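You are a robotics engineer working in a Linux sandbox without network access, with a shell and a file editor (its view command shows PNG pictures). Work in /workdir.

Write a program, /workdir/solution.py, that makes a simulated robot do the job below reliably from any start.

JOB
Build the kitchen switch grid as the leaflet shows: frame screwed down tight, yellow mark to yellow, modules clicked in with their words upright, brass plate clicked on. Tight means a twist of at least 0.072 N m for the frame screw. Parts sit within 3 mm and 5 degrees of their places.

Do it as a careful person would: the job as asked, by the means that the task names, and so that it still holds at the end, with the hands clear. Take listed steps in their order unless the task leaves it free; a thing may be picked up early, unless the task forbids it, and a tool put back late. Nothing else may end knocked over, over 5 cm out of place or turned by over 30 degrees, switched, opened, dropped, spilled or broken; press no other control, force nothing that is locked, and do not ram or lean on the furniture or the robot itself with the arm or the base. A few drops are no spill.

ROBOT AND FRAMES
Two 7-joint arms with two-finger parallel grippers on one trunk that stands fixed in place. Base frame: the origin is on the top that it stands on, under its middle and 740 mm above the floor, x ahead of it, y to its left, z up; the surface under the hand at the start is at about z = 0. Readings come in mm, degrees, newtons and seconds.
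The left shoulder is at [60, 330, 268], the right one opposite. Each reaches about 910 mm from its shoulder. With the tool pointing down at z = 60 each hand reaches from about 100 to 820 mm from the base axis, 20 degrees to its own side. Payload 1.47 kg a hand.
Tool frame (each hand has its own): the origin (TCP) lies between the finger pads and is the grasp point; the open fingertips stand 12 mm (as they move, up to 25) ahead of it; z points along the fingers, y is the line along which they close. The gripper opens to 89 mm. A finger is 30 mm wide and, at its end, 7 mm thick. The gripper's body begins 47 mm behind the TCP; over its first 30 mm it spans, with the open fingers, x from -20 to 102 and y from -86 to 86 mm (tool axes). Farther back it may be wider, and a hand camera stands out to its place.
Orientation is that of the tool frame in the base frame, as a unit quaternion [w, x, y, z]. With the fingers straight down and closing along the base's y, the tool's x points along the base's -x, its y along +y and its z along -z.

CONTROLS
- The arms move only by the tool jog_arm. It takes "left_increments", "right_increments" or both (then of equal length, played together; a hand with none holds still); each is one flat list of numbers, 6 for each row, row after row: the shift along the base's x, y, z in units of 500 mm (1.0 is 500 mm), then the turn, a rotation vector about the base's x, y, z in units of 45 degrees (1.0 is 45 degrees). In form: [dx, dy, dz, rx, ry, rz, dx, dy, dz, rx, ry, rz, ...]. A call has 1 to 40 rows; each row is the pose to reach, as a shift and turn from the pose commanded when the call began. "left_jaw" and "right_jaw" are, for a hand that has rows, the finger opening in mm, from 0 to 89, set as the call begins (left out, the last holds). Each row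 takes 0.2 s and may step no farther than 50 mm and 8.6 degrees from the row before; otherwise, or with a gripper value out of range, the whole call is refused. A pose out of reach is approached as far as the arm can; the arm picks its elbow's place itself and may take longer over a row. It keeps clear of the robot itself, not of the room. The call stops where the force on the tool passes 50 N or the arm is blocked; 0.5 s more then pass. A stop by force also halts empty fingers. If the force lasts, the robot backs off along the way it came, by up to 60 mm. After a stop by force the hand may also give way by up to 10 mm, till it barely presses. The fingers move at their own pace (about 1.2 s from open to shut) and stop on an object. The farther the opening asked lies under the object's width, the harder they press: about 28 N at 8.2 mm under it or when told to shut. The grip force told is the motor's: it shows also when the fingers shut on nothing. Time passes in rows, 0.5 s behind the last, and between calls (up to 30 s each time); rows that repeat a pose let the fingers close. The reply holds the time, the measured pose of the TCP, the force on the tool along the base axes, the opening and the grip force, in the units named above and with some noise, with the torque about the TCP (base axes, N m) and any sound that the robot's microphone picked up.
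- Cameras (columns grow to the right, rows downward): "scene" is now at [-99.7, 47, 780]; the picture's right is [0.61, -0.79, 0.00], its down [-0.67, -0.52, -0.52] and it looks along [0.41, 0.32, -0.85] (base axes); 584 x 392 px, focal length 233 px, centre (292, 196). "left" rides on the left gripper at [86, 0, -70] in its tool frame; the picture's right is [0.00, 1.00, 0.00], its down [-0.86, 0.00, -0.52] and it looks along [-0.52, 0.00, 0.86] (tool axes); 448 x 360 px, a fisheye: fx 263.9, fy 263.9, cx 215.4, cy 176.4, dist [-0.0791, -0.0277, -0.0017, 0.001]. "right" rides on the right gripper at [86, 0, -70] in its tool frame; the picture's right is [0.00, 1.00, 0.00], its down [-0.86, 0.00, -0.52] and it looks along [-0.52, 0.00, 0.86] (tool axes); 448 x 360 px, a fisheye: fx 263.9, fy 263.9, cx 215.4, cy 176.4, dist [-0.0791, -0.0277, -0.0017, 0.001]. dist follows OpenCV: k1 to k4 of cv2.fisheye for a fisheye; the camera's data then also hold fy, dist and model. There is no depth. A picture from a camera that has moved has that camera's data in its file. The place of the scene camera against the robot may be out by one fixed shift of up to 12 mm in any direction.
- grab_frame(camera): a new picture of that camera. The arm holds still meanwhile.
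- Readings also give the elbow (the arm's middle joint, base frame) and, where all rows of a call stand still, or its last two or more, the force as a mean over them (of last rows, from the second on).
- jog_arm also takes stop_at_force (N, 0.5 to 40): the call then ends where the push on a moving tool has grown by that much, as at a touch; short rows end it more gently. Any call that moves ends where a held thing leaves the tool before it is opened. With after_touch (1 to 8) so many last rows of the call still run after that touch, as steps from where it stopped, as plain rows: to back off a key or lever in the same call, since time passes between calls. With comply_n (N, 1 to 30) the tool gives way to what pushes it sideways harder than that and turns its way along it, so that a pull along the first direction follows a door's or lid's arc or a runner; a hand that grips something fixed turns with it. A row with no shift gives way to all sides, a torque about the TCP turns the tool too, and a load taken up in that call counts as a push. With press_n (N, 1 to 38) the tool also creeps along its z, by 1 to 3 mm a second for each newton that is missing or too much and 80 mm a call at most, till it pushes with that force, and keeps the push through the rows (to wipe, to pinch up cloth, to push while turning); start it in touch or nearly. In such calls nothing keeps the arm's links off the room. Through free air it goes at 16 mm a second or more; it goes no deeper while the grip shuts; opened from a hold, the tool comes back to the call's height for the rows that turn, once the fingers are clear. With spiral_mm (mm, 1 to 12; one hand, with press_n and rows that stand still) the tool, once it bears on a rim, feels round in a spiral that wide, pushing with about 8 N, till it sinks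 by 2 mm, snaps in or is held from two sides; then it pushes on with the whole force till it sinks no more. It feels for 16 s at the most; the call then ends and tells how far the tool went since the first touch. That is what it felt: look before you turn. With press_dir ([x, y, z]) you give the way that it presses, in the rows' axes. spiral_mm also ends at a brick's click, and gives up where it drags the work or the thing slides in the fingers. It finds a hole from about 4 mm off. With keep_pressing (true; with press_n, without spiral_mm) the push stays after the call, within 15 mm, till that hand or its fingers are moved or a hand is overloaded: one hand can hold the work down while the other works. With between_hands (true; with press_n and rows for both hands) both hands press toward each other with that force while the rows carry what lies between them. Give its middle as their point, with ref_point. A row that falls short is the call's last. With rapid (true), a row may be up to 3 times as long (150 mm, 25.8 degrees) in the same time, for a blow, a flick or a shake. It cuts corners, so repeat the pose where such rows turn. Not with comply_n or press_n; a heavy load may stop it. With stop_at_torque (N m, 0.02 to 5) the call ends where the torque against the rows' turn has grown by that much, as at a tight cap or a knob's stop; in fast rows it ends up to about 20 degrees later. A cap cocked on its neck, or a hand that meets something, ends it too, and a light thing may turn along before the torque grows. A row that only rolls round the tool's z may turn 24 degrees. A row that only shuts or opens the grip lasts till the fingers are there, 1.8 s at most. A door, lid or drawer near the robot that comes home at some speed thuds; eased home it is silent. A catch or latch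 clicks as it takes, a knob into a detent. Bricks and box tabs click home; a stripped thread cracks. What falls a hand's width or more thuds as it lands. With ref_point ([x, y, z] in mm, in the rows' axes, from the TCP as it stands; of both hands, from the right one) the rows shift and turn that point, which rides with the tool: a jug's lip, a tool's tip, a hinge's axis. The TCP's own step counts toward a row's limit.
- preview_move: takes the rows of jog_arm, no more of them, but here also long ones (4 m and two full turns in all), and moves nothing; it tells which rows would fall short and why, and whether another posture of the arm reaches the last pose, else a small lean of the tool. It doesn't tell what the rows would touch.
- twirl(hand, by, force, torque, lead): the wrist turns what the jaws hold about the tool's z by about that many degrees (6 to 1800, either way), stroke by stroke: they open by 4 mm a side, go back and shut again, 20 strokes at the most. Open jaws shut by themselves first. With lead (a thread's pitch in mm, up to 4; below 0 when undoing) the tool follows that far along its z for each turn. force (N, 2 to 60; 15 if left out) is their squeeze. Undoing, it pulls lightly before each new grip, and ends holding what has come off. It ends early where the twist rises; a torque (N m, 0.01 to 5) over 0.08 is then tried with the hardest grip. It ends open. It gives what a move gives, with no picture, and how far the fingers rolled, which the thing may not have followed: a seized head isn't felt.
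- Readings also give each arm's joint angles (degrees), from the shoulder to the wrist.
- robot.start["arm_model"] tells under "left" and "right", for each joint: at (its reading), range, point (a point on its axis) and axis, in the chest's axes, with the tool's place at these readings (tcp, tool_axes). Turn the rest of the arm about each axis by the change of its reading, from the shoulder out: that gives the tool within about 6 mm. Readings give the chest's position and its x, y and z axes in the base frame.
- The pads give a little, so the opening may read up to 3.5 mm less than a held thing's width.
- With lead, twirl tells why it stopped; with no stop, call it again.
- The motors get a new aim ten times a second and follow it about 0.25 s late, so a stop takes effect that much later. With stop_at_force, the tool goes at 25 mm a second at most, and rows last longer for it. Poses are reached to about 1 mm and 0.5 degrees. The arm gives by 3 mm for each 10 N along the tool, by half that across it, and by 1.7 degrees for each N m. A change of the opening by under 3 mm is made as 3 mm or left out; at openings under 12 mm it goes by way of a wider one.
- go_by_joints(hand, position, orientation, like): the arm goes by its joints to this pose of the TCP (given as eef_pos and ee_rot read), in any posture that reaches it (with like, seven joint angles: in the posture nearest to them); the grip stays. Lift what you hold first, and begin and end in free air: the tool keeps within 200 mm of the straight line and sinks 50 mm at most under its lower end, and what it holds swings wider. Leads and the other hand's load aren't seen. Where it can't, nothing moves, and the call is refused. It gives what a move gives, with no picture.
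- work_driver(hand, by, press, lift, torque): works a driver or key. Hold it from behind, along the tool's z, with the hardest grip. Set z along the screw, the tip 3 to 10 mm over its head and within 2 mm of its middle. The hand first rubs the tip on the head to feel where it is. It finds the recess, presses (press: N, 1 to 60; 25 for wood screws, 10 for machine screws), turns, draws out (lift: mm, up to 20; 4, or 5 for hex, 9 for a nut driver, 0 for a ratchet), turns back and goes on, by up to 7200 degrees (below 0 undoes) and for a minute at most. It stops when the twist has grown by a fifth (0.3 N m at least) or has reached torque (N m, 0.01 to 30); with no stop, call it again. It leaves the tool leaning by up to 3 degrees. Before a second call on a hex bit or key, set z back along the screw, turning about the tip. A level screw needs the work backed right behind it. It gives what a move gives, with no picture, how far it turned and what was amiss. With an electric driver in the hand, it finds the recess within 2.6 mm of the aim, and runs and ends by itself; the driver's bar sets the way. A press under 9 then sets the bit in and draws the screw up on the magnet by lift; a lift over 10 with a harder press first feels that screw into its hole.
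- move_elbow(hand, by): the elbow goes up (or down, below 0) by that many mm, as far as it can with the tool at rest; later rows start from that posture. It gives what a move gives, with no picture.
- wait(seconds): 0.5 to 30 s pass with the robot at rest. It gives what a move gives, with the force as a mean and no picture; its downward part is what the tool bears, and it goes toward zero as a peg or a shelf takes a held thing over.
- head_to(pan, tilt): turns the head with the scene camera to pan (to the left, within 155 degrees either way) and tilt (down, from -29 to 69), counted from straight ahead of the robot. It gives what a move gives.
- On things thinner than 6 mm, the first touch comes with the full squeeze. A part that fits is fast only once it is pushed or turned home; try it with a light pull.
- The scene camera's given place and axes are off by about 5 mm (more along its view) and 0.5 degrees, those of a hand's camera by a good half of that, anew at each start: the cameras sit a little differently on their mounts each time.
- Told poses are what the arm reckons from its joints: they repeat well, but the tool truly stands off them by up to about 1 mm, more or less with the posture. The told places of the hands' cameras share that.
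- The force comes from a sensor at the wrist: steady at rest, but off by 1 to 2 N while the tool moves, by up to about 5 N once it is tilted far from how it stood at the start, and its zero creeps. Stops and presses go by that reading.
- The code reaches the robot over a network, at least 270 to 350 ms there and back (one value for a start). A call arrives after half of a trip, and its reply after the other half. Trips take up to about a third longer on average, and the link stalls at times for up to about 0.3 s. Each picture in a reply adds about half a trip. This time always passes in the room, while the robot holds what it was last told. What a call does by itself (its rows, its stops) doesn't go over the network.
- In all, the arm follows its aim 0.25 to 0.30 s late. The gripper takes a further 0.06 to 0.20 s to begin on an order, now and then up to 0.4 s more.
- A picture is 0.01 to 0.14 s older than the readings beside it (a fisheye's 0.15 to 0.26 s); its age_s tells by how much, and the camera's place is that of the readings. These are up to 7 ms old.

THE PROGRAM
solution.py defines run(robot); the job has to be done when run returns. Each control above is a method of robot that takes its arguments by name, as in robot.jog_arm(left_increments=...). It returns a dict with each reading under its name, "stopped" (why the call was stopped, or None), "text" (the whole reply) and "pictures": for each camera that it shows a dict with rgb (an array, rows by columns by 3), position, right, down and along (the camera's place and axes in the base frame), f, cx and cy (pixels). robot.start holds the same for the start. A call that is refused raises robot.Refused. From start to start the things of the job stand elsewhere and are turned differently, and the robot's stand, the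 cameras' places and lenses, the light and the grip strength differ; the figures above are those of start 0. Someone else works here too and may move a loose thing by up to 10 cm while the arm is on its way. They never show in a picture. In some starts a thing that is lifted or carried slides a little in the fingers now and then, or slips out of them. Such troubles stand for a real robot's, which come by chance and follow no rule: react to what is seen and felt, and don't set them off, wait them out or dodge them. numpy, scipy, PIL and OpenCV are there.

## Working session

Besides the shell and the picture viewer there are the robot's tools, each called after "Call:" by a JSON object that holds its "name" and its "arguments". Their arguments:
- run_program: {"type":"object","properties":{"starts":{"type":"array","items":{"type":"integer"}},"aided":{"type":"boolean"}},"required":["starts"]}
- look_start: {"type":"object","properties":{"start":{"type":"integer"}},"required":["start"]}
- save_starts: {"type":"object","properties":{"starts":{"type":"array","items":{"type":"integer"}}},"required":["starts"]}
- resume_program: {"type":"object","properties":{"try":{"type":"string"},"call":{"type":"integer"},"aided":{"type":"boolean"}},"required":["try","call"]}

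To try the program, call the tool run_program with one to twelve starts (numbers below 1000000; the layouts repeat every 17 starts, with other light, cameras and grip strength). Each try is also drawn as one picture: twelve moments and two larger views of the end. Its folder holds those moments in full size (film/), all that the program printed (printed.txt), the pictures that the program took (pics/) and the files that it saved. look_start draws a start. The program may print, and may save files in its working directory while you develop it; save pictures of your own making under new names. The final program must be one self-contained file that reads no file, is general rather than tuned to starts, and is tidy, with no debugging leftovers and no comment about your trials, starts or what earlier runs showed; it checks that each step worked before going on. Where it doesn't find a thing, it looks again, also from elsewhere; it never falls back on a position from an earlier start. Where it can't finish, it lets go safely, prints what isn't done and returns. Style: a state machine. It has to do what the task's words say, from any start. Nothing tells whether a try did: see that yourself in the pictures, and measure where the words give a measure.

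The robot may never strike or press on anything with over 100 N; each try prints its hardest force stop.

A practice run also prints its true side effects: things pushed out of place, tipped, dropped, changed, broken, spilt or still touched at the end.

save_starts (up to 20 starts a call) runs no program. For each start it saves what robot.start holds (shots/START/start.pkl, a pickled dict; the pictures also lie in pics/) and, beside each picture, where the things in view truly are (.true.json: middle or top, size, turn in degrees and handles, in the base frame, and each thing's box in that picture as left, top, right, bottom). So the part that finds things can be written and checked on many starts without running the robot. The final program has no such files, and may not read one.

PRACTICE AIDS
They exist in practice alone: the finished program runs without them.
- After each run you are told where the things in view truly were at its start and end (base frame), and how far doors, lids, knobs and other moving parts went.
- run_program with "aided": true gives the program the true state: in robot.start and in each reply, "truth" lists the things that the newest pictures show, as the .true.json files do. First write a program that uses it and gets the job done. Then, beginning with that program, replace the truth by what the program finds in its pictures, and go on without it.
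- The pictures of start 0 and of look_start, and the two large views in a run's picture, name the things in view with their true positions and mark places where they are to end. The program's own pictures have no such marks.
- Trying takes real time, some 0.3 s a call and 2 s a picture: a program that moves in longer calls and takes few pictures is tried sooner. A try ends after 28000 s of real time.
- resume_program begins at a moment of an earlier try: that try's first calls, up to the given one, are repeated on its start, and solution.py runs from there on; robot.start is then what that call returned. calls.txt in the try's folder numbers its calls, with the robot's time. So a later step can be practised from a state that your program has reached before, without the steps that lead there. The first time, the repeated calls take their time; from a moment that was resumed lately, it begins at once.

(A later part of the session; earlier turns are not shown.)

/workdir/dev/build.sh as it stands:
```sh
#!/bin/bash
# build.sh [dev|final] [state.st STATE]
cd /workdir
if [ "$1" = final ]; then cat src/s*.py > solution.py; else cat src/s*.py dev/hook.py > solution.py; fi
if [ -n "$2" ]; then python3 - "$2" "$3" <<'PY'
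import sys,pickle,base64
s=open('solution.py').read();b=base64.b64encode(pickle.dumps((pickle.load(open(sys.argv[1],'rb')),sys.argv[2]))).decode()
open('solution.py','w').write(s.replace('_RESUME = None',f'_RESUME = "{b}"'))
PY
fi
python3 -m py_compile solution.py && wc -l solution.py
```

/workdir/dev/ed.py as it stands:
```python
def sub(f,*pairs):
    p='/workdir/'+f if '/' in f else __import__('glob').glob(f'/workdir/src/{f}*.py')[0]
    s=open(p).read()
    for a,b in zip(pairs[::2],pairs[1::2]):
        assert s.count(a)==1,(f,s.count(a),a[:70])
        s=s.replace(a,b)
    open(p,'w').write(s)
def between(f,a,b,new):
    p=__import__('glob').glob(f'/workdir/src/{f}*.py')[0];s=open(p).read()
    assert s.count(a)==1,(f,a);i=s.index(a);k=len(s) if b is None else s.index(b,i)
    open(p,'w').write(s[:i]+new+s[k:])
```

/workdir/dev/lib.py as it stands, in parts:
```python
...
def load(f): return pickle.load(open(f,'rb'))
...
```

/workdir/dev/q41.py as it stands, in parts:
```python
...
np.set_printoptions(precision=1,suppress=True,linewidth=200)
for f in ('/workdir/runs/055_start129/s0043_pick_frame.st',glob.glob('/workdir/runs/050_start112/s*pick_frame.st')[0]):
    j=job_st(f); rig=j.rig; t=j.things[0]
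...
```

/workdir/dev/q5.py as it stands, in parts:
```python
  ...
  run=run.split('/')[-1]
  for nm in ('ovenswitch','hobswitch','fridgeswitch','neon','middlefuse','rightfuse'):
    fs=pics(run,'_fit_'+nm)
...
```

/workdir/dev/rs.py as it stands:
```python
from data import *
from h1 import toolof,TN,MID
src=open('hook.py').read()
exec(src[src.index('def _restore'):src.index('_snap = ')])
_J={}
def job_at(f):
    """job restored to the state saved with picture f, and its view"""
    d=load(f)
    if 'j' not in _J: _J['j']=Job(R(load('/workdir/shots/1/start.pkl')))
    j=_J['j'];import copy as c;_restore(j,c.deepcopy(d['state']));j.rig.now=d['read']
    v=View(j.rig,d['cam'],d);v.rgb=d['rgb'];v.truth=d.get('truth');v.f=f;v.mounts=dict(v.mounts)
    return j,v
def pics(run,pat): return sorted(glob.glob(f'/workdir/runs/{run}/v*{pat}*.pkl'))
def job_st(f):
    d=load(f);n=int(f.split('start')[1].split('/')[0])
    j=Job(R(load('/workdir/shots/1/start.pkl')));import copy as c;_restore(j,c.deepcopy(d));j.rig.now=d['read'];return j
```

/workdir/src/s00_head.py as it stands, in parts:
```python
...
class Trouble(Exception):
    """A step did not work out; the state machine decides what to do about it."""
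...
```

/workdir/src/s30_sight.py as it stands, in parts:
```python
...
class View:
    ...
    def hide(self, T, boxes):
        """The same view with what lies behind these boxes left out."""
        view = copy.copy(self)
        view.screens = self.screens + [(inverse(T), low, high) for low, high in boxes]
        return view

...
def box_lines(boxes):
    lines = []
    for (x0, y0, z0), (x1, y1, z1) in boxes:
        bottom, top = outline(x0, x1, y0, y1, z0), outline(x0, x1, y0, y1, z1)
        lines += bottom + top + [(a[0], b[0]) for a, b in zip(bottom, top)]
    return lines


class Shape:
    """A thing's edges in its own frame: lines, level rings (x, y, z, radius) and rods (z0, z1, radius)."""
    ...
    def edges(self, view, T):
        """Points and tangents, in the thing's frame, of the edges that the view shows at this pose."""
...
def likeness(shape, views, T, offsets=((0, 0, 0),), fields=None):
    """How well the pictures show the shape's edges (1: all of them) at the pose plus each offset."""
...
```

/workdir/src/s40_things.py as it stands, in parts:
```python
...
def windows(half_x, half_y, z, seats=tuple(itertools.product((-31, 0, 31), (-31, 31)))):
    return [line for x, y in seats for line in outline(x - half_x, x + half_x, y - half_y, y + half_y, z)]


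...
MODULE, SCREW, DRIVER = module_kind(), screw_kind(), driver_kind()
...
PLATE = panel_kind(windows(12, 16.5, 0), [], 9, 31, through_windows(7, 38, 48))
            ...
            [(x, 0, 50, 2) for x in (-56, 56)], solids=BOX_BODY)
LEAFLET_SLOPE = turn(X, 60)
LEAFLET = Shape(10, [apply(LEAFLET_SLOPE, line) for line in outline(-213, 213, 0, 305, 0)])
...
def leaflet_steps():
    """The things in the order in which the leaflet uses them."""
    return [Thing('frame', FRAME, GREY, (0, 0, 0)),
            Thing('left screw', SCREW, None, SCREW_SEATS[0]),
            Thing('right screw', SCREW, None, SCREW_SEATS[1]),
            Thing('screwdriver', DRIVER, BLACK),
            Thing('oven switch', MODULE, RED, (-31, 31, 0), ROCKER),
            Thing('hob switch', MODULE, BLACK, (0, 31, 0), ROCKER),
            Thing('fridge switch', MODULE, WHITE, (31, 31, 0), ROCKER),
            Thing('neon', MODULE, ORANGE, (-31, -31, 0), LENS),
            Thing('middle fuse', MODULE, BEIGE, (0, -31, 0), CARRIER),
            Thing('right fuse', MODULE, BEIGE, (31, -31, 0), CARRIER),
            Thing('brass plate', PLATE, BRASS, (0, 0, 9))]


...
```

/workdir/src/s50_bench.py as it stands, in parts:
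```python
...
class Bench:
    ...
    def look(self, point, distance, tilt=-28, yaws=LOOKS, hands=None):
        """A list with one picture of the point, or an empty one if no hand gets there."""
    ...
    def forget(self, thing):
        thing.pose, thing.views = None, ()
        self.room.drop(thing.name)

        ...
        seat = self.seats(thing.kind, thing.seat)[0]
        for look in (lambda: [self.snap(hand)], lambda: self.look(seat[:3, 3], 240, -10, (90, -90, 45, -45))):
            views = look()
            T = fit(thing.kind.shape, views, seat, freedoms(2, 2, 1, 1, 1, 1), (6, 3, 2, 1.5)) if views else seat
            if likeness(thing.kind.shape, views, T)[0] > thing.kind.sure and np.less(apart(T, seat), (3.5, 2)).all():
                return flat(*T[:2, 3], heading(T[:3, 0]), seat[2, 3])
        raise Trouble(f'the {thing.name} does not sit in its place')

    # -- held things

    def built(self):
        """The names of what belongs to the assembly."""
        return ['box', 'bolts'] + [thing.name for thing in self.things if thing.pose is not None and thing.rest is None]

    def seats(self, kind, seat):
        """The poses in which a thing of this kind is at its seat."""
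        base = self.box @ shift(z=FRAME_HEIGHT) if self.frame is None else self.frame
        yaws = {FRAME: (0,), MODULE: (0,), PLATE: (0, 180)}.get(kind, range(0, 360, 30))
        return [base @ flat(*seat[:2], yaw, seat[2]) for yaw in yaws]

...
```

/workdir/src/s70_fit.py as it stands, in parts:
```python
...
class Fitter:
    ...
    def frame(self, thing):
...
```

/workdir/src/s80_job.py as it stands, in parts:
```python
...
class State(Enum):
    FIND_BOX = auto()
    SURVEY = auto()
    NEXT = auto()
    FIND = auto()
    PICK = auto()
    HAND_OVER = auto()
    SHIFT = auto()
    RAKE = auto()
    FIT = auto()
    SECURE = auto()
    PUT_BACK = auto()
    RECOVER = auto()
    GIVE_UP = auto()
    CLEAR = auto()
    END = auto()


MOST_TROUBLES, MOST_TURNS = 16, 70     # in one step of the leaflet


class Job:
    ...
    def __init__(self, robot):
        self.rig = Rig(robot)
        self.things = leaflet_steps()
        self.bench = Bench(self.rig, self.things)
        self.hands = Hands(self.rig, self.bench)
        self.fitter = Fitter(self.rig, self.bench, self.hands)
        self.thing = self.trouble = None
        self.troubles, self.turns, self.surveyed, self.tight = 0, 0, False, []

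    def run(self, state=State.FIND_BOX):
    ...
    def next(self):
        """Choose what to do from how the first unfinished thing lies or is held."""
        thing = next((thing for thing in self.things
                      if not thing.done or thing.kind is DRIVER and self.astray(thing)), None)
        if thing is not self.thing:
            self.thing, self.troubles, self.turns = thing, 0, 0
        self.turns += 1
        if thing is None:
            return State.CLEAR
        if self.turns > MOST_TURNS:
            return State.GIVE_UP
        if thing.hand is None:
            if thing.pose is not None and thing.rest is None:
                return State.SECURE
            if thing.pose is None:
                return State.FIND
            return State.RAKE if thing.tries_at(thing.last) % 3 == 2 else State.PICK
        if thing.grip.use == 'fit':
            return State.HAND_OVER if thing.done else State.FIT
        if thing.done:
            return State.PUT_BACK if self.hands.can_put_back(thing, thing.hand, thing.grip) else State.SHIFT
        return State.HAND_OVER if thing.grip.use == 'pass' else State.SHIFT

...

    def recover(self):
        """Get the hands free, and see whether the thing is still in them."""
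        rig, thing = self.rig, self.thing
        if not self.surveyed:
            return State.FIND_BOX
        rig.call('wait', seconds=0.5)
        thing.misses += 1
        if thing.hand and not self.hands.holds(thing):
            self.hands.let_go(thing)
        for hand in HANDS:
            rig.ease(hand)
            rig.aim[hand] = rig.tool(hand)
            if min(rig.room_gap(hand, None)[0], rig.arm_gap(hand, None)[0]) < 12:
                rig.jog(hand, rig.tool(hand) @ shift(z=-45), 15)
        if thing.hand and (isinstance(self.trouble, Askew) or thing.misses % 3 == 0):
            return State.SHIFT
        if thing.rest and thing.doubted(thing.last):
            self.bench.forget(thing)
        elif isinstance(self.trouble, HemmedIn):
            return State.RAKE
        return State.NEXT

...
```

```bash
cd /workdir/dev; cat > q46.py <<'EOF'
from rs import *
HEAD=Shape(3,box_lines(MODULE.bulk[1:3]),solids=MODULE.bulk[1:3]); HOLE=Shape(3,windows(10.8,18.3,0,[(0,0)]))
res={}
for run in ('055_start121','055_start126','050_start106','050_start110','050_start112','040_start85','040_start88','038_start103','038_start107'):
  for f in sorted(glob.glob(f'/workdir/runs/{run}/v*_fit_*.pkl')):
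    if not any(k in f for k in ('rightfuse','screwdriver','frame','neon')): continue
    try: j,v=job_at(f)
    except Exception as e: print('skip',e); break
    b=j.bench
    if b.frame is None or v.camera==j.thing.hand: continue
    if j.thing.hand: v=v.hide(v.tools[j.thing.hand]@j.thing.in_hand,j.thing.kind.bulk)
    mods=[t for t in j.things if t.kind is MODULE]
    for t in mods:
        T=b.seats(MODULE,t.seat)[0]; w=v
        for o in mods:
            if o is not t and o.done: w=w.hide(b.seats(MODULE,o.seat)[0],MODULE.bulk[1:3])
        if len(HOLE.edges(w,T)[0])<0.6*len(HOLE.marks): continue
        offs=np.array(list(itertools.product((-1,0,1),repeat=3)))*0.8
        a=likeness(HEAD,[w],T,offs).max(); c=likeness(HOLE,[w],T,offs).max()
        res.setdefault((t.done,t.name),[]).append((a,c))
for k,r in sorted(res.items()):
    r=np.array(r); print(k,len(r),'head',np.percentile(r[:,0],[0,10,50,90,100]).round(2),'hole',np.percentile(r[:,1],[0,10,50,90,100]).round(2),'diff',np.percentile(r[:,0]-r[:,1],[0,10,50,90,100]).round(2))
EOF
timeout 400 python3 q46.py
```

```text
(False, 'fridge switch') 20 head [0.19 0.21 0.27 0.34 0.34] hole [0.62 0.64 0.76 0.79 0.81] diff [-0.55 -0.55 -0.44 -0.39 -0.37]
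(False, 'hob switch') 20 head [0.22 0.25 0.27 0.31 0.45] hole [0.6  0.71 0.76 0.78 0.8 ] diff [-0.55 -0.53 -0.48 -0.39 -0.3 ]
(False, 'middle fuse') 25 head [0.19 0.22 0.27 0.34 0.38] hole [0.72 0.74 0.77 0.79 0.82] diff [-0.55 -0.54 -0.52 -0.43 -0.39]
(False, 'neon') 20 head [0.22 0.23 0.25 0.33 0.37] hole [0.73 0.75 0.77 0.8  0.8 ] diff [-0.56 -0.56 -0.51 -0.42 -0.38]
(False, 'oven switch') 20 head [0.13 0.19 0.25 0.34 0.38] hole [0.62 0.73 0.75 0.77 0.79] diff [-0.58 -0.56 -0.49 -0.41 -0.33]
(False, 'right fuse') 25 head [0.18 0.23 0.28 0.32 0.36] hole [0.7  0.75 0.78 0.8  0.83] diff [-0.56 -0.55 -0.5  -0.47 -0.42]
(True, 'fridge switch') 13 head [0.42 0.46 0.58 0.62 0.62] hole [0.2  0.24 0.36 0.44 0.55] diff [0.01 0.08 0.22 0.26 0.28]
(True, 'hob switch') 13 head [0.28 0.33 0.38 0.43 0.44] hole [0.27 0.28 0.38 0.44 0.46] diff [-0.06 -0.05 -0.    0.07  0.1 ]
(True, 'middle fuse') 10 head [0.33 0.36 0.46 0.55 0.57] hole [0.09 0.23 0.28 0.31 0.45] diff [0.02 0.09 0.19 0.27 0.33]
(True, 'neon') 10 head [0.46 0.47 0.52 0.54 0.55] hole [-0.    0.19  0.37  0.4   0.44] diff [0.02 0.09 0.14 0.36 0.47]
(True, 'oven switch') 14 head [0.44 0.48 0.52 0.58 0.62] hole [0.25 0.27 0.38 0.53 0.55] diff [-0.03  0.05  0.13  0.21  0.26]
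```

```bash
cd /workdir/dev; cat > e55.py <<'EOF'
from ed import *
sub('s40', """LEAFLET_SLOPE = """, """HEAD = Shape(3, box_lines(MODULE.bulk[1:3]), solids=MODULE.bulk[1:3])    # what shows of a seated module
WINDOW = Shape(3, windows(10.8, 18.3, 0, [(0, 0)]))
LEAFLET_SLOPE = """)
sub('s50', """    # -- held things
""", """    def missing_modules(self):
        \"\"\"The modules whose windows are seen to be empty.\"\"\"
        seats = {thing: self.seats(MODULE, thing.seat)[0] for thing in self.things if thing.kind is MODULE}
        views = self.look(self.frame[:3, 3], 250, 15) or self.look(self.frame[:3, 3], 260, -10)
        if not views:
            raise Trouble('no hand gets a look at the modules')
        offsets, missing = list(itertools.product((-0.8, 0, 0.8), repeat=3)), []
        for module, seat in seats.items():
            view = views[0]
            for other in seats.keys() - {module}:
                view = view.hide(seats[other], HEAD.solids)
            head, window = (likeness(shape, [view], seat, offsets).max() for shape in (HEAD, WINDOW))
            if window > max(0.5, head + 0.22):
                missing.append(module)
        return missing

    # -- held things
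""")
sub('s80', """    PUT_BACK = auto()
""", """    PUT_BACK = auto()
    INSPECT = auto()
""", """MOST_TROUBLES, MOST_TURNS = 16, 70     # in one step of the leaflet
""", """MOST_TROUBLES, MOST_TURNS = 16, 70     # in one step of the leaflet
MOST_REFITS = 3                        # of modules that have come out again
""", """        self.troubles, self.turns, self.surveyed, self.tight = 0, 0, False, []
""", """        self.troubles = self.turns = self.refits = 0
        self.surveyed, self.inspected, self.tight = False, False, []
""", """        if thing.hand is None:
            if thing.pose is not None and thing.rest is None:
""", """        if thing.hand is None:
            if thing.kind is PLATE and not self.inspected:
                return State.INSPECT
            if thing.pose is not None and thing.rest is None:
""", """    def recover(self):
""", """    def inspect(self):
        \"\"\"Before the plate goes on, see that all modules are still in; one that is not gets fitted anew.\"\"\"
        missing = self.bench.missing_modules()
        for module in missing:
            print(f'INSPECT: the {module.name} has come out again')
            module.done = False
            self.bench.forget(module)
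        self.inspected, self.refits = not missing, self.refits + len(missing)
        return State.NEXT if self.refits <= MOST_REFITS else State.GIVE_UP

    def recover(self):
""")
EOF
python3 e55.py; cd ..; awk 'length>120{print FILENAME": "FNR}' src/*.py; dev/build.sh final; cd dev; sed -n 1,60p m2.py
```

```text
2308 solution.py
# exposure of the carried screws in the mock
import sys
src=open('m1.py').read()
pre,post=src.split("for s in map(int,sys.argv[1:]):  #")
exec(pre)
E=[];_f=Rig.follow
def f(self,hand,route,splits=3):
    t=J[0].thing
    if t is not None and t.hand==hand and t.kind in(SCREW,DRIVER) and len(route):
        q=np.concatenate([np.linspace(a,b,30) for a,b in zip([self.joints(hand)]+list(route),route)])
        tcp=(self.arms[hand].links(q)[:,7]@self.arms[hand].tool)[:,:3,3];d=np.linalg.norm(np.diff(tcp,axis=0),axis=1)
        o=np.clip((110-np.abs(apply(inverse(J[0].bench.box),tcp)[:,:2]).max(-1))/65,0,1)
        E.append((t.name[0]+t.grip.use[0],len(route),round(d.sum()),round((d*o[1:]).sum())))
    return _f(self,hand,route,splits)
Rig.follow=f;J=[0]
for s in map(int,sys.argv[1:]):
    t0=time.process_time();m=Mock(s);j=J[0]=Job(m);b=j.bench;w=load(f'w{s}.pk');b.box=w['box'];b.room.boxes=w['room'];j.surveyed=True
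    for t,(T,r) in zip(b.things,w['things']):
        if T is not None: b.lay(t,T,t.kind.rests[r])
    for t in b.things[4:]: t.done=True
    Bench.assembly=lambda s:(0,0)
    j.run(State.NEXT);print(s,'cpu',round(time.process_time()-t0),b.box[:2,3].round(),' '.join(f'{n}:{l}/{d}/{e}' for n,l,d,e in E),'|',sum(e[3] for e in E if e[0][0]!='s'),flush=True);E.clear()
```

```bash
cd /workdir/dev; ls ../runs/055_start126/*.st | tail -8; python3 - <<'EOF'
import pickle,glob,numpy as np
f=glob.glob('/workdir/runs/055_start126/s*pick_rightfuse.st')[0]; print(f)
d=pickle.load(open(f,'rb'))
t=d['things'][9]; T=d['frame'].copy(); T[:3,3]+=T[:3,:3]@np.array([31,-31,0.])
t.update(done=True,pose=T,rest=None,home=t['pose'],last=T[:3,3].copy()); d['boxes'].pop('right fuse')
pickle.dump(d,open('/workdir/dev/fake.st','wb'))
EOF
cd ..; dev/build.sh dev dev/fake.st NEXT
```

```text
../runs/055_start126/s0385_fit_middlefuse.st
../runs/055_start126/s0404_pick_rightfuse.st
../runs/055_start126/s0415_hand_over_rightfuse.st
../runs/055_start126/s0425_fit_rightfuse.st
../runs/055_start126/s0443_pick_brassplate.st
../runs/055_start126/s0452_fit_brassplate.st
../runs/055_start126/s0470_secure_brassplate.st
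../runs/055_start126/s0482_clear.st
/workdir/runs/055_start126/s0404_pick_rightfuse.st
2418 solution.py
```

Call:
{"name": "resume_program", "arguments": {"try": "runs/055_start126", "call": 404}}

```text
start 126: the program ran to its end; ended at 1472 s after 121 calls; force stops 0; side effects: none; picture: runs/059_start126/film.png
truly, at the start (base frame, mm): grid frame middle [226.0, 159.0, 28.0], turned -66.0 degrees; frame screw middle [492.0, -103.0, 3.0], turned -78.0 degrees; frame screw middle [162.0, -33.0, 3.0], turned -165.0 degrees; oven switch middle [486.0, -268.0, 13.0], turned -26.0 degrees; hob switch middle [334.0, -221.0, 13.0], turned -50.0 degrees; fridge switch middle [121.0, -123.0, 13.0], turned -2.0 degrees; neon indicator middle [180.0, -452.0, 13.0], turned -150.0 degrees; fuse module middle [234.0, -328.0, 12.0], turned -19.0 degrees; fuse module middle [485.0, -189.0, 12.0], turned -158.0 degrees; brass cover plate middle [481.0, 226.0, 27.0], turned -118.0 degrees; leaflet middle [628.0, -141.0, 133.0], turned -90.0 degrees; batten rest middle [481.0, 226.0, 11.0], turned -118.0 degrees; cross screwdriver middle [429.0, -447.0, 15.0], turned -30.0 degrees; screw block middle [415.0, -265.0, 10.0], turned -90.0 degrees; batten rest middle [226.0, 159.0, 11.0], turned -66.0 degrees
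truly, at the end (base frame, mm): grid frame middle [340.0, -50.0, 56.0], turned -90.0 degrees; oven switch middle [372.0, -19.0, 59.0], turned -90.0 degrees; hob switch middle [372.0, -50.0, 59.0], turned -91.0 degrees; fridge switch middle [372.0, -81.0, 60.0], turned -90.0 degrees; neon indicator middle [310.0, -19.0, 59.0], turned -90.0 degrees; fuse module middle [309.0, -81.0, 58.0], turned -90.0 degrees; fuse module middle [310.0, -50.0, 58.0], turned -90.0 degrees; brass cover plate middle [340.0, -50.0, 67.0], turned -90.0 degrees; cross screwdriver middle [430.0, -447.0, 15.0], turned -30.0 degrees; screw block middle [415.0, -265.0, 10.0], turned -90.0 degrees; batten rest middle [481.0, 226.0, 11.0], turned -118.0 degrees; masking tape middle [690.0, 530.0, 13.0], turned -90.0 degrees
INSPECT: the right fuse has come out again
The switch grid is built.
sim 1472.0 calls 121
```

```bash
cd /workdir; dev/build.sh final; grep -c "_say\|_pk\|DROP" solution.py; python3 -m pyflakes solution.py 2>/dev/null | head; cp -r src bak/src_060; cp solution.py bak/solution_060.py
```

```text
2308 solution.py
0
```

Call:
{"name": "run_program", "arguments": {"starts": [130,131,132,133,134,135,136,137,138,139]}}

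```text
start 130: the program ran to its end; ended at 1376 s after 497 calls; force stops 0; side effects: none; picture: runs/060_start130/film.png
truly, at the start (base frame, mm): grid frame middle [296.0, 322.0, 28.0], turned -121.0 degrees; frame screw middle [312.0, -180.0, 3.0], turned -112.0 degrees; oven switch middle [495.0, -152.0, 13.0], turned -174.0 degrees; hob switch middle [146.0, -69.0, 13.0], turned 67.0 degrees; fridge switch middle [116.0, -199.0, 13.0], turned -166.0 degrees; neon indicator middle [258.0, -111.0, 13.0], turned -10.0 degrees; fuse module middle [475.0, -58.0, 12.0], turned 116.0 degrees; fuse module middle [241.0, -228.0, 12.0], turned -131.0 degrees; brass cover plate middle [555.0, 276.0, 27.0], turned -100.0 degrees; leaflet middle [660.0, -59.0, 133.0], turned -91.0 degrees; screw block middle [415.0, -165.0, 10.0], turned -90.0 degrees; cross screwdriver middle [372.0, -377.0, 15.0], turned -23.0 degrees; batten rest middle [555.0, 276.0, 11.0], turned -100.0 degrees; batten rest middle [296.0, 322.0, 11.0], turned -121.0 degrees
truly, at the end (base frame, mm): grid frame middle [340.0, 50.0, 56.0], turned -90.0 degrees; oven switch middle [371.0, 81.0, 59.0], turned -90.0 degrees; hob switch middle [372.0, 50.0, 60.0], turned -89.0 degrees; fridge switch middle [372.0, 19.0, 59.0], turned -90.0 degrees; neon indicator middle [309.0, 81.0, 60.0], turned -90.0 degrees; fuse module middle [310.0, 50.0, 58.0], turned -90.0 degrees; fuse module middle [310.0, 19.0, 58.0], turned -90.0 degrees; brass cover plate middle [340.0, 50.0, 67.0], turned -89.0 degrees; cross screwdriver middle [373.0, -376.0, 15.0], turned -23.0 degrees; batten rest middle [296.0, 322.0, 11.0], turned -121.0 degrees; batten rest middle [555.0, 275.0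, 11.0], turned -101.0 degrees; screw block middle [415.0, -165.0, 10.0], turned -90.0 degrees; masking tape middle [690.0, 630.0, 13.0], turned -90.0 degrees
The switch grid is built.

start 131: the program ran to its end; ended at 1469 s after 536 calls; force stops 0; side effects: none; picture: runs/060_start131/film.png
truly, at the start (base frame, mm): grid frame middle [252.0, 213.0, 28.0], turned -110.0 degrees; oven switch middle [397.0, -199.0, 13.0], turned -54.0 degrees; hob switch middle [215.0, -17.0, 13.0], turned 54.0 degrees; fridge switch middle [141.0, -67.0, 13.0], turned 71.0 degrees; neon indicator middle [231.0, -211.0, 13.0], turned 65.0 degrees; fuse module middle [196.0, -435.0, 12.0], turned -12.0 degrees; fuse module middle [486.0, 3.0, 12.0], turned -4.0 degrees; brass cover plate middle [491.0, 187.0, 27.0], turned -75.0 degrees; screw block middle [415.0, -265.0, 10.0], turned -90.0 degrees; batten rest middle [252.0, 213.0, 11.0], turned -110.0 degrees; batten rest middle [491.0, 187.0, 11.0], turned -75.0 degrees; leaflet middle [642.0, -143.0, 133.0], turned -91.0 degrees; cross screwdriver middle [364.0, -433.0, 15.0], turned -16.0 degrees
truly, at the end (base frame, mm): grid frame middle [340.0, -51.0, 56.0], turned -90.0 degrees; oven switch middle [372.0, -19.0, 59.0], turned -89.0 degrees; hob switch middle [372.0, -50.0, 59.0], turned -90.0 degrees; fridge switch middle [372.0, -81.0, 59.0], turned -90.0 degrees; neon indicator middle [310.0, -20.0, 59.0], turned -90.0 degrees; fuse module middle [310.0, -82.0, 58.0], turned -90.0 degrees; fuse module middle [310.0, -51.0, 58.0], turned -90.0 degrees; brass cover plate middle [340.0, -51.0, 67.0], turned -90.0 degrees; cross screwdriver middle [365.0, -433.0, 15.0], turned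 -16.0 degrees; screw block middle [415.0, -265.0, 10.0], turned -90.0 degrees; batten rest middle [252.0, 213.0, 11.0], turned -110.0 degrees; masking tape middle [690.0, 530.0, 13.0], turned -90.0 degrees; batten rest middle [491.0, 187.0, 11.0], turned -75.0 degrees
PICK: the fingers land on something at the oven switch
PICK: the fingers land on something at the oven switch
The switch grid is built.

start 132: the program ran to its end; ended at 1405 s after 510 calls; force stops 0; side effects: none; picture: runs/060_start132/film.png
truly, at the start (base frame, mm): grid frame middle [255.0, 188.0, 28.0], turned -58.0 degrees; frame screw middle [180.0, -137.0, 3.0], turned -117.0 degrees; frame screw middle [464.0, -221.0, 3.0], turned 7.0 degrees; oven switch middle [502.0, -292.0, 13.0], turned -147.0 degrees; hob switch middle [482.0, -132.0, 13.0], turned -131.0 degrees; fridge switch middle [248.0, -303.0, 13.0], turned 124.0 degrees; neon indicator middle [321.0, -318.0, 13.0], turned -8.0 degrees; fuse module middle [308.0, -195.0, 12.0], turned 107.0 degrees; fuse module middle [68.0, -175.0, 12.0], turned -79.0 degrees; brass cover plate middle [535.0, 106.0, 27.0], turned -91.0 degrees; batten rest middle [535.0, 106.0, 11.0], turned -91.0 degrees; leaflet middle [660.0, -199.0, 133.0], turned -92.0 degrees; screw block middle [415.0, -265.0, 10.0], turned -90.0 degrees; cross screwdriver middle [314.0, -475.0, 15.0], turned 7.0 degrees; batten rest middle [255.0, 188.0, 11.0], turned -58.0 degrees
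truly, at the end (base frame, mm): grid frame middle [340.0, -50.0, 56.0], turned -89.0 degrees; oven switch middle [371.0, -19.0, 59.0], turned -89.0 degrees; hob switch middle [371.0, -50.0, 59.0], turned -89.0 degrees; fridge switch middle [372.0, -81.0, 59.0], turned -89.0 degrees; neon indicator middle [309.0, -19.0, 59.0], turned -90.0 degrees; fuse module middle [309.0, -50.0, 58.0], turned -90.0 degrees; fuse module middle [310.0, -81.0, 58.0], turned -89.0 degrees; brass cover plate middle [340.0, -50.0, 67.0], turned -89.0 degrees; cross screwdriver middle [315.0, -472.0, 15.0], turned 8.0 degrees; screw block middle [415.0, -265.0, 10.0], turned -90.0 degrees; masking tape middle [690.0, 530.0, 13.0], turned -90.0 degrees; batten rest middle [255.0, 188.0, 11.0], turned -58.0 degrees
The switch grid is built.

start 133: the program ran to its end; ended at 1328 s after 488 calls; force stops 0; side effects: none; picture: runs/060_start133/film.png
truly, at the start (base frame, mm): grid frame middle [250.0, 354.0, 28.0], turned -98.0 degrees; frame screw middle [503.0, 152.0, 3.0], turned 54.0 degrees; frame screw middle [219.0, -90.0, 3.0], turned -25.0 degrees; oven switch middle [132.0, -189.0, 13.0], turned -151.0 degrees; hob switch middle [306.0, -152.0, 13.0], turned -20.0 degrees; fridge switch middle [161.0, 68.0, 13.0], turned -25.0 degrees; neon indicator middle [263.0, -24.0, 13.0], turned 94.0 degrees; fuse module middle [179.0, 176.0, 12.0], turned 40.0 degrees; fuse module middle [178.0, -19.0, 12.0], turned -80.0 degrees; brass cover plate middle [460.0, 401.0, 27.0], turned -101.0 degrees; screw block middle [415.0, -65.0, 10.0], turned -90.0 degrees; batten rest middle [250.0, 354.0, 11.0], turned -98.0 degrees; batten rest middle [460.0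, 401.0, 11.0], turned -101.0 degrees; cross screwdriver middle [391.0, -297.0, 15.0], turned -9.0 degrees; leaflet middle [650.0, 77.0, 133.0], turned -86.0 degrees
truly, at the end (base frame, mm): grid frame middle [340.0, 151.0, 56.0], turned -90.0 degrees; oven switch middle [372.0, 182.0, 59.0], turned -90.0 degrees; hob switch middle [372.0, 151.0, 60.0], turned -90.0 degrees; fridge switch middle [372.0, 120.0, 60.0], turned -90.0 degrees; neon indicator middle [309.0, 182.0, 60.0], turned -90.0 degrees; fuse module middle [310.0, 151.0, 58.0], turned -90.0 degrees; fuse module middle [310.0, 120.0, 58.0], turned -90.0 degrees; brass cover plate middle [340.0, 151.0, 67.0], turned -90.0 degrees; batten rest middle [460.0, 401.0, 11.0], turned -101.0 degrees; batten rest middle [250.0, 354.0, 11.0], turned -98.0 degrees; cross screwdriver middle [392.0, -297.0, 15.0], turned -9.0 degrees
PICK: the right fuse is not where it was
The switch grid is built.

start 134: the program ran to its end; ended at 1355 s after 498 calls; force stops 0; side effects: none; picture: runs/060_start134/film.png
truly, at the start (base frame, mm): grid frame middle [221.0, 478.0, 28.0], turned -70.0 degrees; frame screw middle [331.0, -29.0, 3.0], turned -77.0 degrees; frame screw middle [255.0, -124.0, 4.0], turned 164.0 degrees; oven switch middle [499.0, 118.0, 13.0], turned 82.0 degrees; hob switch middle [180.0, 92.0, 13.0], turned -23.0 degrees; fridge switch middle [121.0, -1.0, 13.0], turned 112.0 degrees; neon indicator middle [483.0, -71.0, 13.0], turned 51.0 degrees; fuse module middle [262.0, 57.0, 12.0], turned 101.0 degrees; fuse module middle [431.0, 109.0, 13.0], turned 81.0 degrees; brass cover plate middle [473.0, 491.0, 27.0], turned -73.0 degrees; screw block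 middle [415.0, 35.0, 10.0], turned -90.0 degrees; batten rest middle [473.0, 491.0, 11.0], turned -73.0 degrees; leaflet middle [643.0, 137.0, 133.0], turned -91.0 degrees; cross screwdriver middle [347.0, -169.0, 15.0], turned -1.0 degrees; batten rest middle [221.0, 478.0, 11.0], turned -70.0 degrees
truly, at the end (base frame, mm): grid frame middle [341.0, 250.0, 56.0], turned -90.0 degrees; oven switch middle [372.0, 281.0, 60.0], turned -90.0 degrees; hob switch middle [372.0, 250.0, 60.0], turned -90.0 degrees; fridge switch middle [372.0, 219.0, 60.0], turned -90.0 degrees; neon indicator middle [310.0, 281.0, 60.0], turned -90.0 degrees; fuse module middle [310.0, 219.0, 58.0], turned -90.0 degrees; fuse module middle [310.0, 250.0, 58.0], turned -90.0 degrees; brass cover plate middle [341.0, 250.0, 67.0], turned -90.0 degrees; leaflet middle [643.0, 137.0, 133.0], turned -91.0 degrees; batten rest middle [473.0, 491.0, 11.0], turned -72.0 degrees; screw block middle [415.0, 35.0, 10.0], turned -90.0 degrees; batten rest middle [221.0, 478.0, 11.0], turned -70.0 degrees; cross screwdriver middle [348.0, -169.0, 15.0], turned -3.0 degrees
The switch grid is built.

start 135: the program ran to its end; ended at 1604 s after 590 calls; force stops 0; side effects: none; picture: runs/060_start135/film.png
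truly, at the start (base frame, mm): grid frame middle [190.0, 140.0, 28.0], turned -59.0 degrees; frame screw middle [217.0, -159.0, 3.0], turned -145.0 degrees; frame screw middle [464.0, -392.0, 3.0], turned 2.0 degrees; oven switch middle [498.0, -164.0, 13.0], turned 4.0 degrees; hob switch middle [347.0, -209.0, 13.0], turned 5.0 degrees; fridge switch middle [146.0, -137.0, 13.0], turned -40.0 degrees; neon indicator middle [271.0, -369.0, 13.0], turned -97.0 degrees; fuse module middle [201.0, -325.0, 12.0], turned 75.0 degrees; fuse module middle [342.0, -288.0, 12.0], turned 47.0 degrees; brass cover plate middle [503.0, 188.0, 27.0], turned -99.0 degrees; leaflet middle [647.0, -172.0, 133.0], turned -89.0 degrees; screw block middle [415.0, -265.0, 10.0], turned -90.0 degrees; batten rest middle [503.0, 188.0, 11.0], turned -99.0 degrees; batten rest middle [190.0, 140.0, 11.0], turned -59.0 degrees; cross screwdriver middle [237.0, -454.0, 15.0], turned 1.0 degrees
truly, at the end (base frame, mm): grid frame middle [341.0, -50.0, 56.0], turned -90.0 degrees; oven switch middle [372.0, -19.0, 59.0], turned -90.0 degrees; hob switch middle [372.0, -50.0, 59.0], turned -90.0 degrees; fridge switch middle [372.0, -81.0, 59.0], turned -90.0 degrees; neon indicator middle [310.0, -19.0, 60.0], turned -90.0 degrees; fuse module middle [310.0, -81.0, 58.0], turned -90.0 degrees; fuse module middle [310.0, -50.0, 58.0], turned -90.0 degrees; brass cover plate middle [341.0, -50.0, 67.0], turned -90.0 degrees; cross screwdriver middle [255.0, -455.0, 15.0], turned 0.0 degrees; screw block middle [415.0, -265.0, 10.0], turned -90.0 degrees; masking tape middle [690.0, 530.0, 13.0], turned -90.0 degrees; batten rest middle [503.0, 188.0, 11.0], turned -99.0 degrees
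PICK: the fingers land on something at the left screw
PICK: the fingers land on something at the left screw
HAND_OVER: the left arm was stopped on its way: stopped (left hand): the held thing left the tool; the commanded pose is now the measured one
PICK: the left screw is not where it was
PICK: the fingers land on something at the hob switch
PICK: the left hand was stopped: stopped in row 6 (left hand): the held thing left the tool; the commanded pose is now the measured one
The switch grid is built.

start 136: the program ran to its end; ended at 1308 s after 475 calls; force stops 0; side effects: none; picture: runs/060_start136/film.png
truly, at the start (base frame, mm): grid frame middle [177.0, 540.0, 28.0], turned -102.0 degrees; frame screw middle [140.0, -25.0, 3.0], turned -170.0 degrees; frame screw middle [233.0, -42.0, 4.0], turned -75.0 degrees; oven switch middle [17.0, 103.0, 13.0], turned 91.0 degrees; hob switch middle [424.0, 45.0, 13.0], turned 67.0 degrees; fridge switch middle [245.0, 136.0, 13.0], turned -172.0 degrees; neon indicator middle [257.0, 56.0, 13.0], turned 88.0 degrees; fuse module middle [171.0, 68.0, 12.0], turned -62.0 degrees; fuse module middle [103.0, 175.0, 12.0], turned 57.0 degrees; brass cover plate middle [426.0, 553.0, 27.0], turned -61.0 degrees; batten rest middle [426.0, 553.0, 11.0], turned -61.0 degrees; screw block middle [365.0, 85.0, 10.0], turned -90.0 degrees; leaflet middle [573.0, 217.0, 133.0], turned -89.0 degrees; batten rest middle [177.0, 540.0, 11.0], turned -102.0 degrees; cross screwdriver middle [302.0, -129.0, 15.0], turned -23.0 degrees
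truly, at the end (base frame, mm): grid frame middle [291.0, 300.0, 56.0], turned -90.0 degrees; oven switch middle [322.0, 331.0, 59.0], turned -90.0 degrees; hob switch middle [322.0, 300.0, 59.0], turned -90.0 degrees; fridge switch middle [322.0, 269.0, 60.0], turned -90.0 degrees; neon indicator middle [260.0, 331.0, 60.0], turned -90.0 degrees; fuse module middle [260.0, 269.0, 58.0], turned -90.0 degrees; fuse module middle [260.0, 300.0, 58.0], turned -90.0 degrees; brass cover plate middle [291.0, 300.0, 67.0], turned -90.0 degrees; batten rest middle [427.0, 553.0, 11.0], turned -61.0 degrees; batten rest middle [177.0, 540.0, 11.0], turned -102.0 degrees; leaflet middle [573.0, 217.0, 133.0], turned -89.0 degrees
The switch grid is built.

start 137: the program ran to its end; ended at 1646 s after 601 calls; force stops 0; side effects: none; picture: runs/060_start137/film.png
truly, at the start (base frame, mm): grid frame middle [241.0, 287.0, 28.0], turned -120.0 degrees; oven switch middle [350.0, -153.0, 13.0], turned 166.0 degrees; hob switch middle [193.0, -143.0, 13.0], turned 61.0 degrees; fridge switch middle [274.0, -203.0, 13.0], turned 59.0 degrees; neon indicator middle [124.0, -232.0, 13.0], turned -4.0 degrees; fuse module middle [146.0, 70.0, 12.0], turned 107.0 degrees; fuse module middle [163.0, 138.0, 12.0], turned -167.0 degrees; brass cover plate middle [505.0, 286.0, 27.0], turned -80.0 degrees; screw block middle [415.0, -165.0, 10.0], turned -90.0 degrees; batten rest middle [505.0, 286.0, 11.0], turned -80.0 degrees; batten rest middle [241.0, 287.0, 11.0], turned -120.0 degrees; leaflet middle [655.0, -103.0, 133.0], turned -91.0 degrees; cross screwdriver middle [266.0, -390.0, 15.0], turned 17.0 degrees
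truly, at the end (base frame, mm): grid frame middle [340.0, 50.0, 56.0], turned -90.0 degrees; oven switch middle [371.0, 81.0, 59.0], turned -90.0 degrees; hob switch middle [371.0, 50.0, 59.0], turned -90.0 degrees; fridge switch middle [372.0, 19.0, 59.0], turned -90.0 degrees; neon indicator middle [309.0, 80.0, 59.0], turned -90.0 degrees; fuse module middle [310.0, 18.0, 58.0], turned -90.0 degrees; fuse module middle [309.0, 49.0, 58.0], turned -90.0 degrees; brass cover plate middle [340.0, 50.0, 67.0], turned -90.0 degrees; cross screwdriver middle [283.0, -387.0, 15.0], turned 16.0 degrees; batten rest middle [241.0, 287.0, 11.0], turned -120.0 degrees; batten rest middle [505.0, 287.0, 11.0], turned -80.0 degrees; screw block middle [415.0, -165.0, 10.0], turned -90.0 degrees; masking tape middle [690.0, 630.0, 13.0], turned -90.0 degrees
PICK: the left hand was stopped: stopped in row 6 (left hand): the held thing left the tool; the commanded pose is now the measured one
PICK: the right hand was stopped: stopped in row 5 (right hand): the held thing left the tool; the commanded pose is now the measured one
FIT: the right arm was stopped on its way: stopped (right hand): the held thing left the tool; the commanded pose is now the measured one
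PICK: the hob switch is not where it was
The switch grid is built.

start 138: the program ran to its end; ended at 2615 s after 720 calls; force stops 0; side effects: none; picture: runs/060_start138/film.png
truly, at the start (base frame, mm): grid frame middle [300.0, 282.0, 28.0], turned -114.0 degrees; frame screw middle [303.0, -154.0, 3.0], turned 179.0 degrees; frame screw middle [389.0, 153.0, 3.0], turned -94.0 degrees; oven switch middle [213.0, -13.0, 13.0], turned -20.0 degrees; hob switch middle [498.0, -16.0, 13.0], turned 71.0 degrees; fridge switch middle [346.0, -225.0, 13.0], turned 94.0 degrees; neon indicator middle [218.0, -300.0, 13.0], turned -73.0 degrees; fuse module middle [198.0, -93.0, 12.0], turned 7.0 degrees; fuse module middle [479.0, -83.0, 12.0], turned -50.0 degrees; brass cover plate middle [527.0, 239.0, 27.0], turned -80.0 degrees; batten rest middle [300.0, 282.0, 11.0], turned -114.0 degrees; screw block middle [415.0, -215.0, 10.0], turned -90.0 degrees; batten rest middle [527.0, 239.0, 11.0], turned -80.0 degrees; leaflet middle [647.0, -139.0, 133.0], turned -92.0 degrees; cross screwdriver middle [345.0, -422.0, 15.0], turned -35.0 degrees
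truly, at the end (base frame, mm): grid frame middle [341.0, 1.0, 56.0], turned -90.0 degrees; oven switch middle [372.0, 32.0, 59.0], turned -90.0 degrees; hob switch middle [372.0, 1.0, 59.0], turned -89.0 degrees; fridge switch middle [372.0, -30.0, 59.0], turned -89.0 degrees; neon indicator middle [310.0, 31.0, 59.0], turned -90.0 degrees; fuse module middle [310.0, 0.0, 58.0], turned -90.0 degrees; fuse module middle [310.0, -31.0, 58.0], turned -90.0 degrees; brass cover plate middle [341.0, 1.0, 67.0], turned -90.0 degrees; cross screwdriver middle [346.0, -420.0, 15.0], turned -35.0 degrees; batten rest middle [300.0, 282.0, 11.0], turned -114.0 degrees; screw block middle [415.0, -215.0, 10.0], turned -90.0 degrees; batten rest middle [528.0, 238.0, 11.0], turned -80.0 degrees; masking tape middle [690.0, 580.0, 13.0], turned -90.0 degrees
HAND_OVER: the left arm was stopped on its way: stopped (left hand): the held thing left the tool; the commanded pose is now the measured one
FIT: the left screw does not come tight
FIT: the left screw does not come tight
SHIFT: the left arm was stopped on its way: stopped (left hand): the held thing left the tool; the commanded pose is now the measured one
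FIT: the left arm was stopped on its way: stopped (left hand): the held thing left the tool; the commanded pose is now the measured one
The switch grid is built.

start 139: the program ran to its end; ended at 1477 s after 545 calls; force stops 0; side effects: none; picture: runs/060_start139/film.png
truly, at the start (base frame, mm): grid frame middle [295.0, 185.0, 28.0], turned -117.0 degrees; frame screw middle [352.0, -349.0, 3.0], turned -22.0 degrees; oven switch middle [119.0, -220.0, 13.0], turned -55.0 degrees; hob switch middle [140.0, -140.0, 13.0], turned -61.0 degrees; fridge switch middle [256.0, -220.0, 13.0], turned -121.0 degrees; neon indicator middle [434.0, -395.0, 13.0], turned -4.0 degrees; fuse module middle [189.0, -230.0, 12.0], turned 169.0 degrees; fuse module middle [476.0, 44.0, 12.0], turned 19.0 degrees; brass cover plate middle [542.0, 188.0, 27.0], turned -73.0 degrees; screw block middle [415.0, -265.0, 10.0], turned -90.0 degrees; cross screwdriver middle [209.0, -463.0, 15.0], turned -30.0 degrees; batten rest middle [295.0, 185.0, 11.0], turned -117.0 degrees; leaflet middle [661.0, -199.0, 133.0], turned -89.0 degrees; batten rest middle [542.0, 188.0, 11.0], turned -73.0 degrees
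truly, at the end (base frame, mm): grid frame middle [341.0, -50.0, 56.0], turned -90.0 degrees; oven switch middle [372.0, -19.0, 59.0], turned -90.0 degrees; hob switch middle [372.0, -50.0, 60.0], turned -90.0 degrees; fridge switch middle [372.0, -81.0, 60.0], turned -90.0 degrees; neon indicator middle [310.0, -19.0, 59.0], turned -90.0 degrees; fuse module middle [310.0, -81.0, 58.0], turned -90.0 degrees; fuse module middle [310.0, -50.0, 58.0], turned -90.0 degrees; brass cover plate middle [341.0, -50.0, 67.0], turned -90.0 degrees; cross screwdriver middle [221.0, -473.0, 15.0], turned -30.0 degrees; screw block middle [415.0, -265.0, 10.0], turned -90.0 degrees; masking tape middle [690.0, 530.0, 13.0], turned -90.0 degrees; batten rest middle [295.0, 185.0, 11.0], turned -117.0 degrees
PICK: the right hand was stopped: stopped in row 5 (right hand): the held thing left the tool; the commanded pose is now the measured one
The switch grid is built.
```

```bash
cd /workdir; for s in 130 131 132 133 134 135 136 137 138 139; do echo "$s: $(awk '{t=$2} /twirl|work_driver/{printf "%s:%s(%.0fs) ", $1, substr($4,1,2), t-p} {p=t}' runs/060_start$s/calls.txt)"; done; ls runs/060_start138/pics | head -8; ls runs/060_start138/pics | wc -l; cat dev/pics_sheet.py
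```

```text
130: 100:tw(60s) 102:tw(58s) 140:tw(61s) 142:tw(68s) 176:wo(19s) 189:wo(23s) 
131: 103:tw(61s) 105:tw(60s) 152:tw(61s) 154:tw(60s) 156:tw(12s) 192:wo(21s) 204:wo(20s) 
132: 102:tw(61s) 104:tw(66s) 150:tw(60s) 152:tw(57s) 185:wo(22s) 197:wo(23s) 
133: 108:tw(60s) 110:tw(72s) 147:tw(60s) 149:tw(59s) 180:wo(22s) 195:wo(20s) 
134: 101:tw(60s) 103:tw(59s) 139:tw(61s) 141:tw(60s) 171:wo(22s) 184:wo(22s) 
135: 187:tw(61s) 189:tw(59s) 230:tw(61s) 232:tw(60s) 266:wo(24s) 278:wo(20s) 
136: 99:tw(52s) 101:tw(58s) 140:tw(60s) 142:tw(58s) 173:wo(23s) 186:wo(18s) 
137: 98:tw(59s) 100:tw(58s) 158:tw(61s) 160:tw(58s) 207:wo(24s) 217:wo(17s) 231:wo(22s) 
138: 141:tw(61s) 143:tw(60s) 145:tw(64s) 147:tw(60s) 189:tw(61s) 191:tw(62s) 193:tw(61s) 195:tw(61s) 228:wo(63s) 238:wo(63s) 248:wo(11s) 258:wo(63s) 269:wo(63s) 279:wo(63s) 291:wo(63s) 301:wo(63s) 313:wo(63s) 323:wo(63s) 339:wo(12s) 352:wo(18s) 
139: 125:tw(61s) 127:tw(58s) 169:tw(60s) 171:tw(60s) 207:wo(22s) 220:wo(22s) 
000_left.json
000_left.png
000_right.json
000_right.png
000_scene.json
000_scene.png
001_scene.json
001_scene.png
260
import sys,cv2,numpy as np,glob
run=sys.argv[1]; ims=[]
for n in sys.argv[2:]:
    f=glob.glob(f'/workdir/runs/{run}/pics/{int(n):03d}_*.png')[0]
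    im=cv2.imread(f); im=cv2.resize(im,(448,360)); cv2.putText(im,f.split('/')[-1],(5,20),0,0.6,(0,255,255),2); ims.append(im)
while len(ims)%3: ims.append(np.zeros_like(ims[0]))
cv2.imwrite('/workdir/dev/a.png',np.vstack([np.hstack(ims[i:i+3]) for i in range(0,len(ims),3)]))
```

View /workdir/runs/060_start138/film.png

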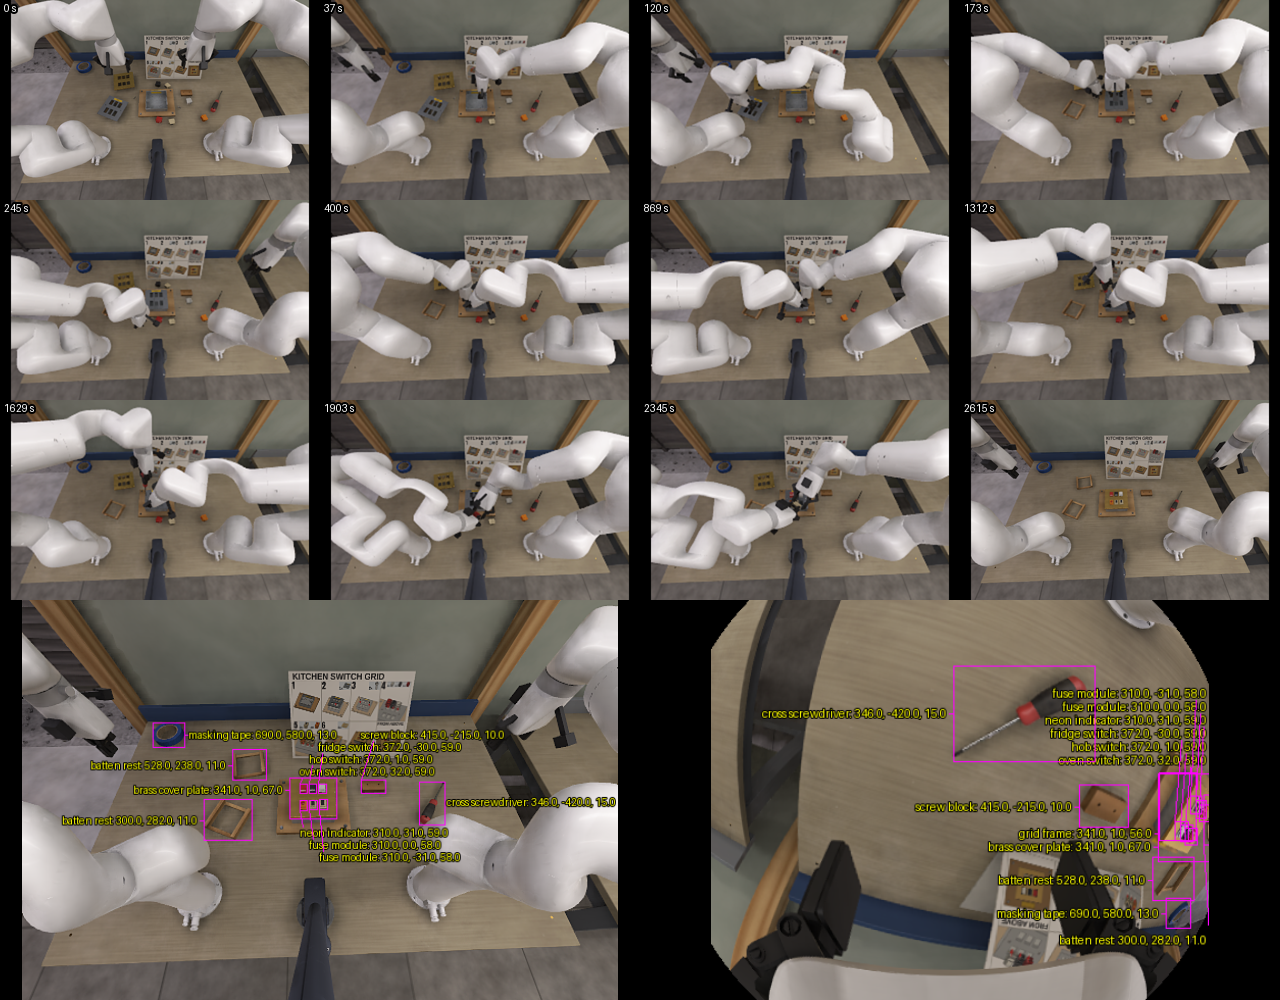

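```bash
cd /workdir; python3 - <<'EOF'
import glob,re
r='runs/060_start138'
L=[l.split() for l in open(r+'/calls.txt')]
print(L[:3])
g=[l[0] for l in L if l[-1]=='grab_frame']
P=sorted(glob.glob(r+'/pics/*.png'))[3:]
print(len(g),len(P))
print(' '.join(f"{c}:{p.split('/')[-1][:-4]}" for c,p in zip(g,P)))
EOF
```

```text
[['1', '0.2', 's', 'grab_frame'], ['2', '7.2', 's', 'go_by_joints'], ['3', '7.6', 's', 'grab_frame']]
127 127
1:001_scene 3:004_left 5:006_left 7:009_left 9:011_left 12:015_right 14:018_right 16:021_right 18:023_right 20:026_left 22:028_left 25:032_left 27:035_left 29:037_left 32:042_right 34:044_right 36:046_right 38:050_right 40:052_right 44:057_right 51:066_right 54:070_left 61:078_right 65:083_left 78:099_left 80:101_left 84:106_left 88:111_left 92:115_left 103:128_left 109:135_right 118:146_right 119:147_left 128:157_left 131:160_right 156:190_left 166:201_left 167:202_right 176:211_right 179:215_left 202:242_right 212:252_right 213:253_left 222:263_left 225:266_right 232:274_left 235:277_right 242:285_left 245:288_right 252:295_left 255:298_right 263:307_left 266:310_right 273:318_left 276:321_right 284:330_left 287:333_right 295:342_left 298:345_right 307:355_left 310:358_right 317:366_left 320:369_right 327:376_left 330:379_right 333:382_left 336:386_right 345:395_left 349:399_right 358:408_left 359:409_right 370:421_right 374:425_left 384:435_left 386:437_left 391:442_right 401:452_right 402:453_left 411:463_left 414:466_right 417:469_left 431:483_right 440:492_right 441:493_left 450:502_left 453:506_right 456:509_left 469:522_right 478:531_right 479:532_left 488:541_left 491:544_right 494:547_left 499:552_right 502:555_left 507:561_right 510:564_left 523:577_left 531:585_left 532:586_right 541:595_right 544:598_left 547:601_right 564:619_left 572:627_left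 573:628_right 582:637_right 585:640_left 588:643_right 602:657_right 610:665_right 611:666_left 624:680_right 626:682_right 632:688_right 643:699_right 647:703_right 655:712_right 656:713_left 665:722_left 668:725_right 671:728_left 682:739_left 687:744_left 695:752_left 698:755_right 719:777_left
```

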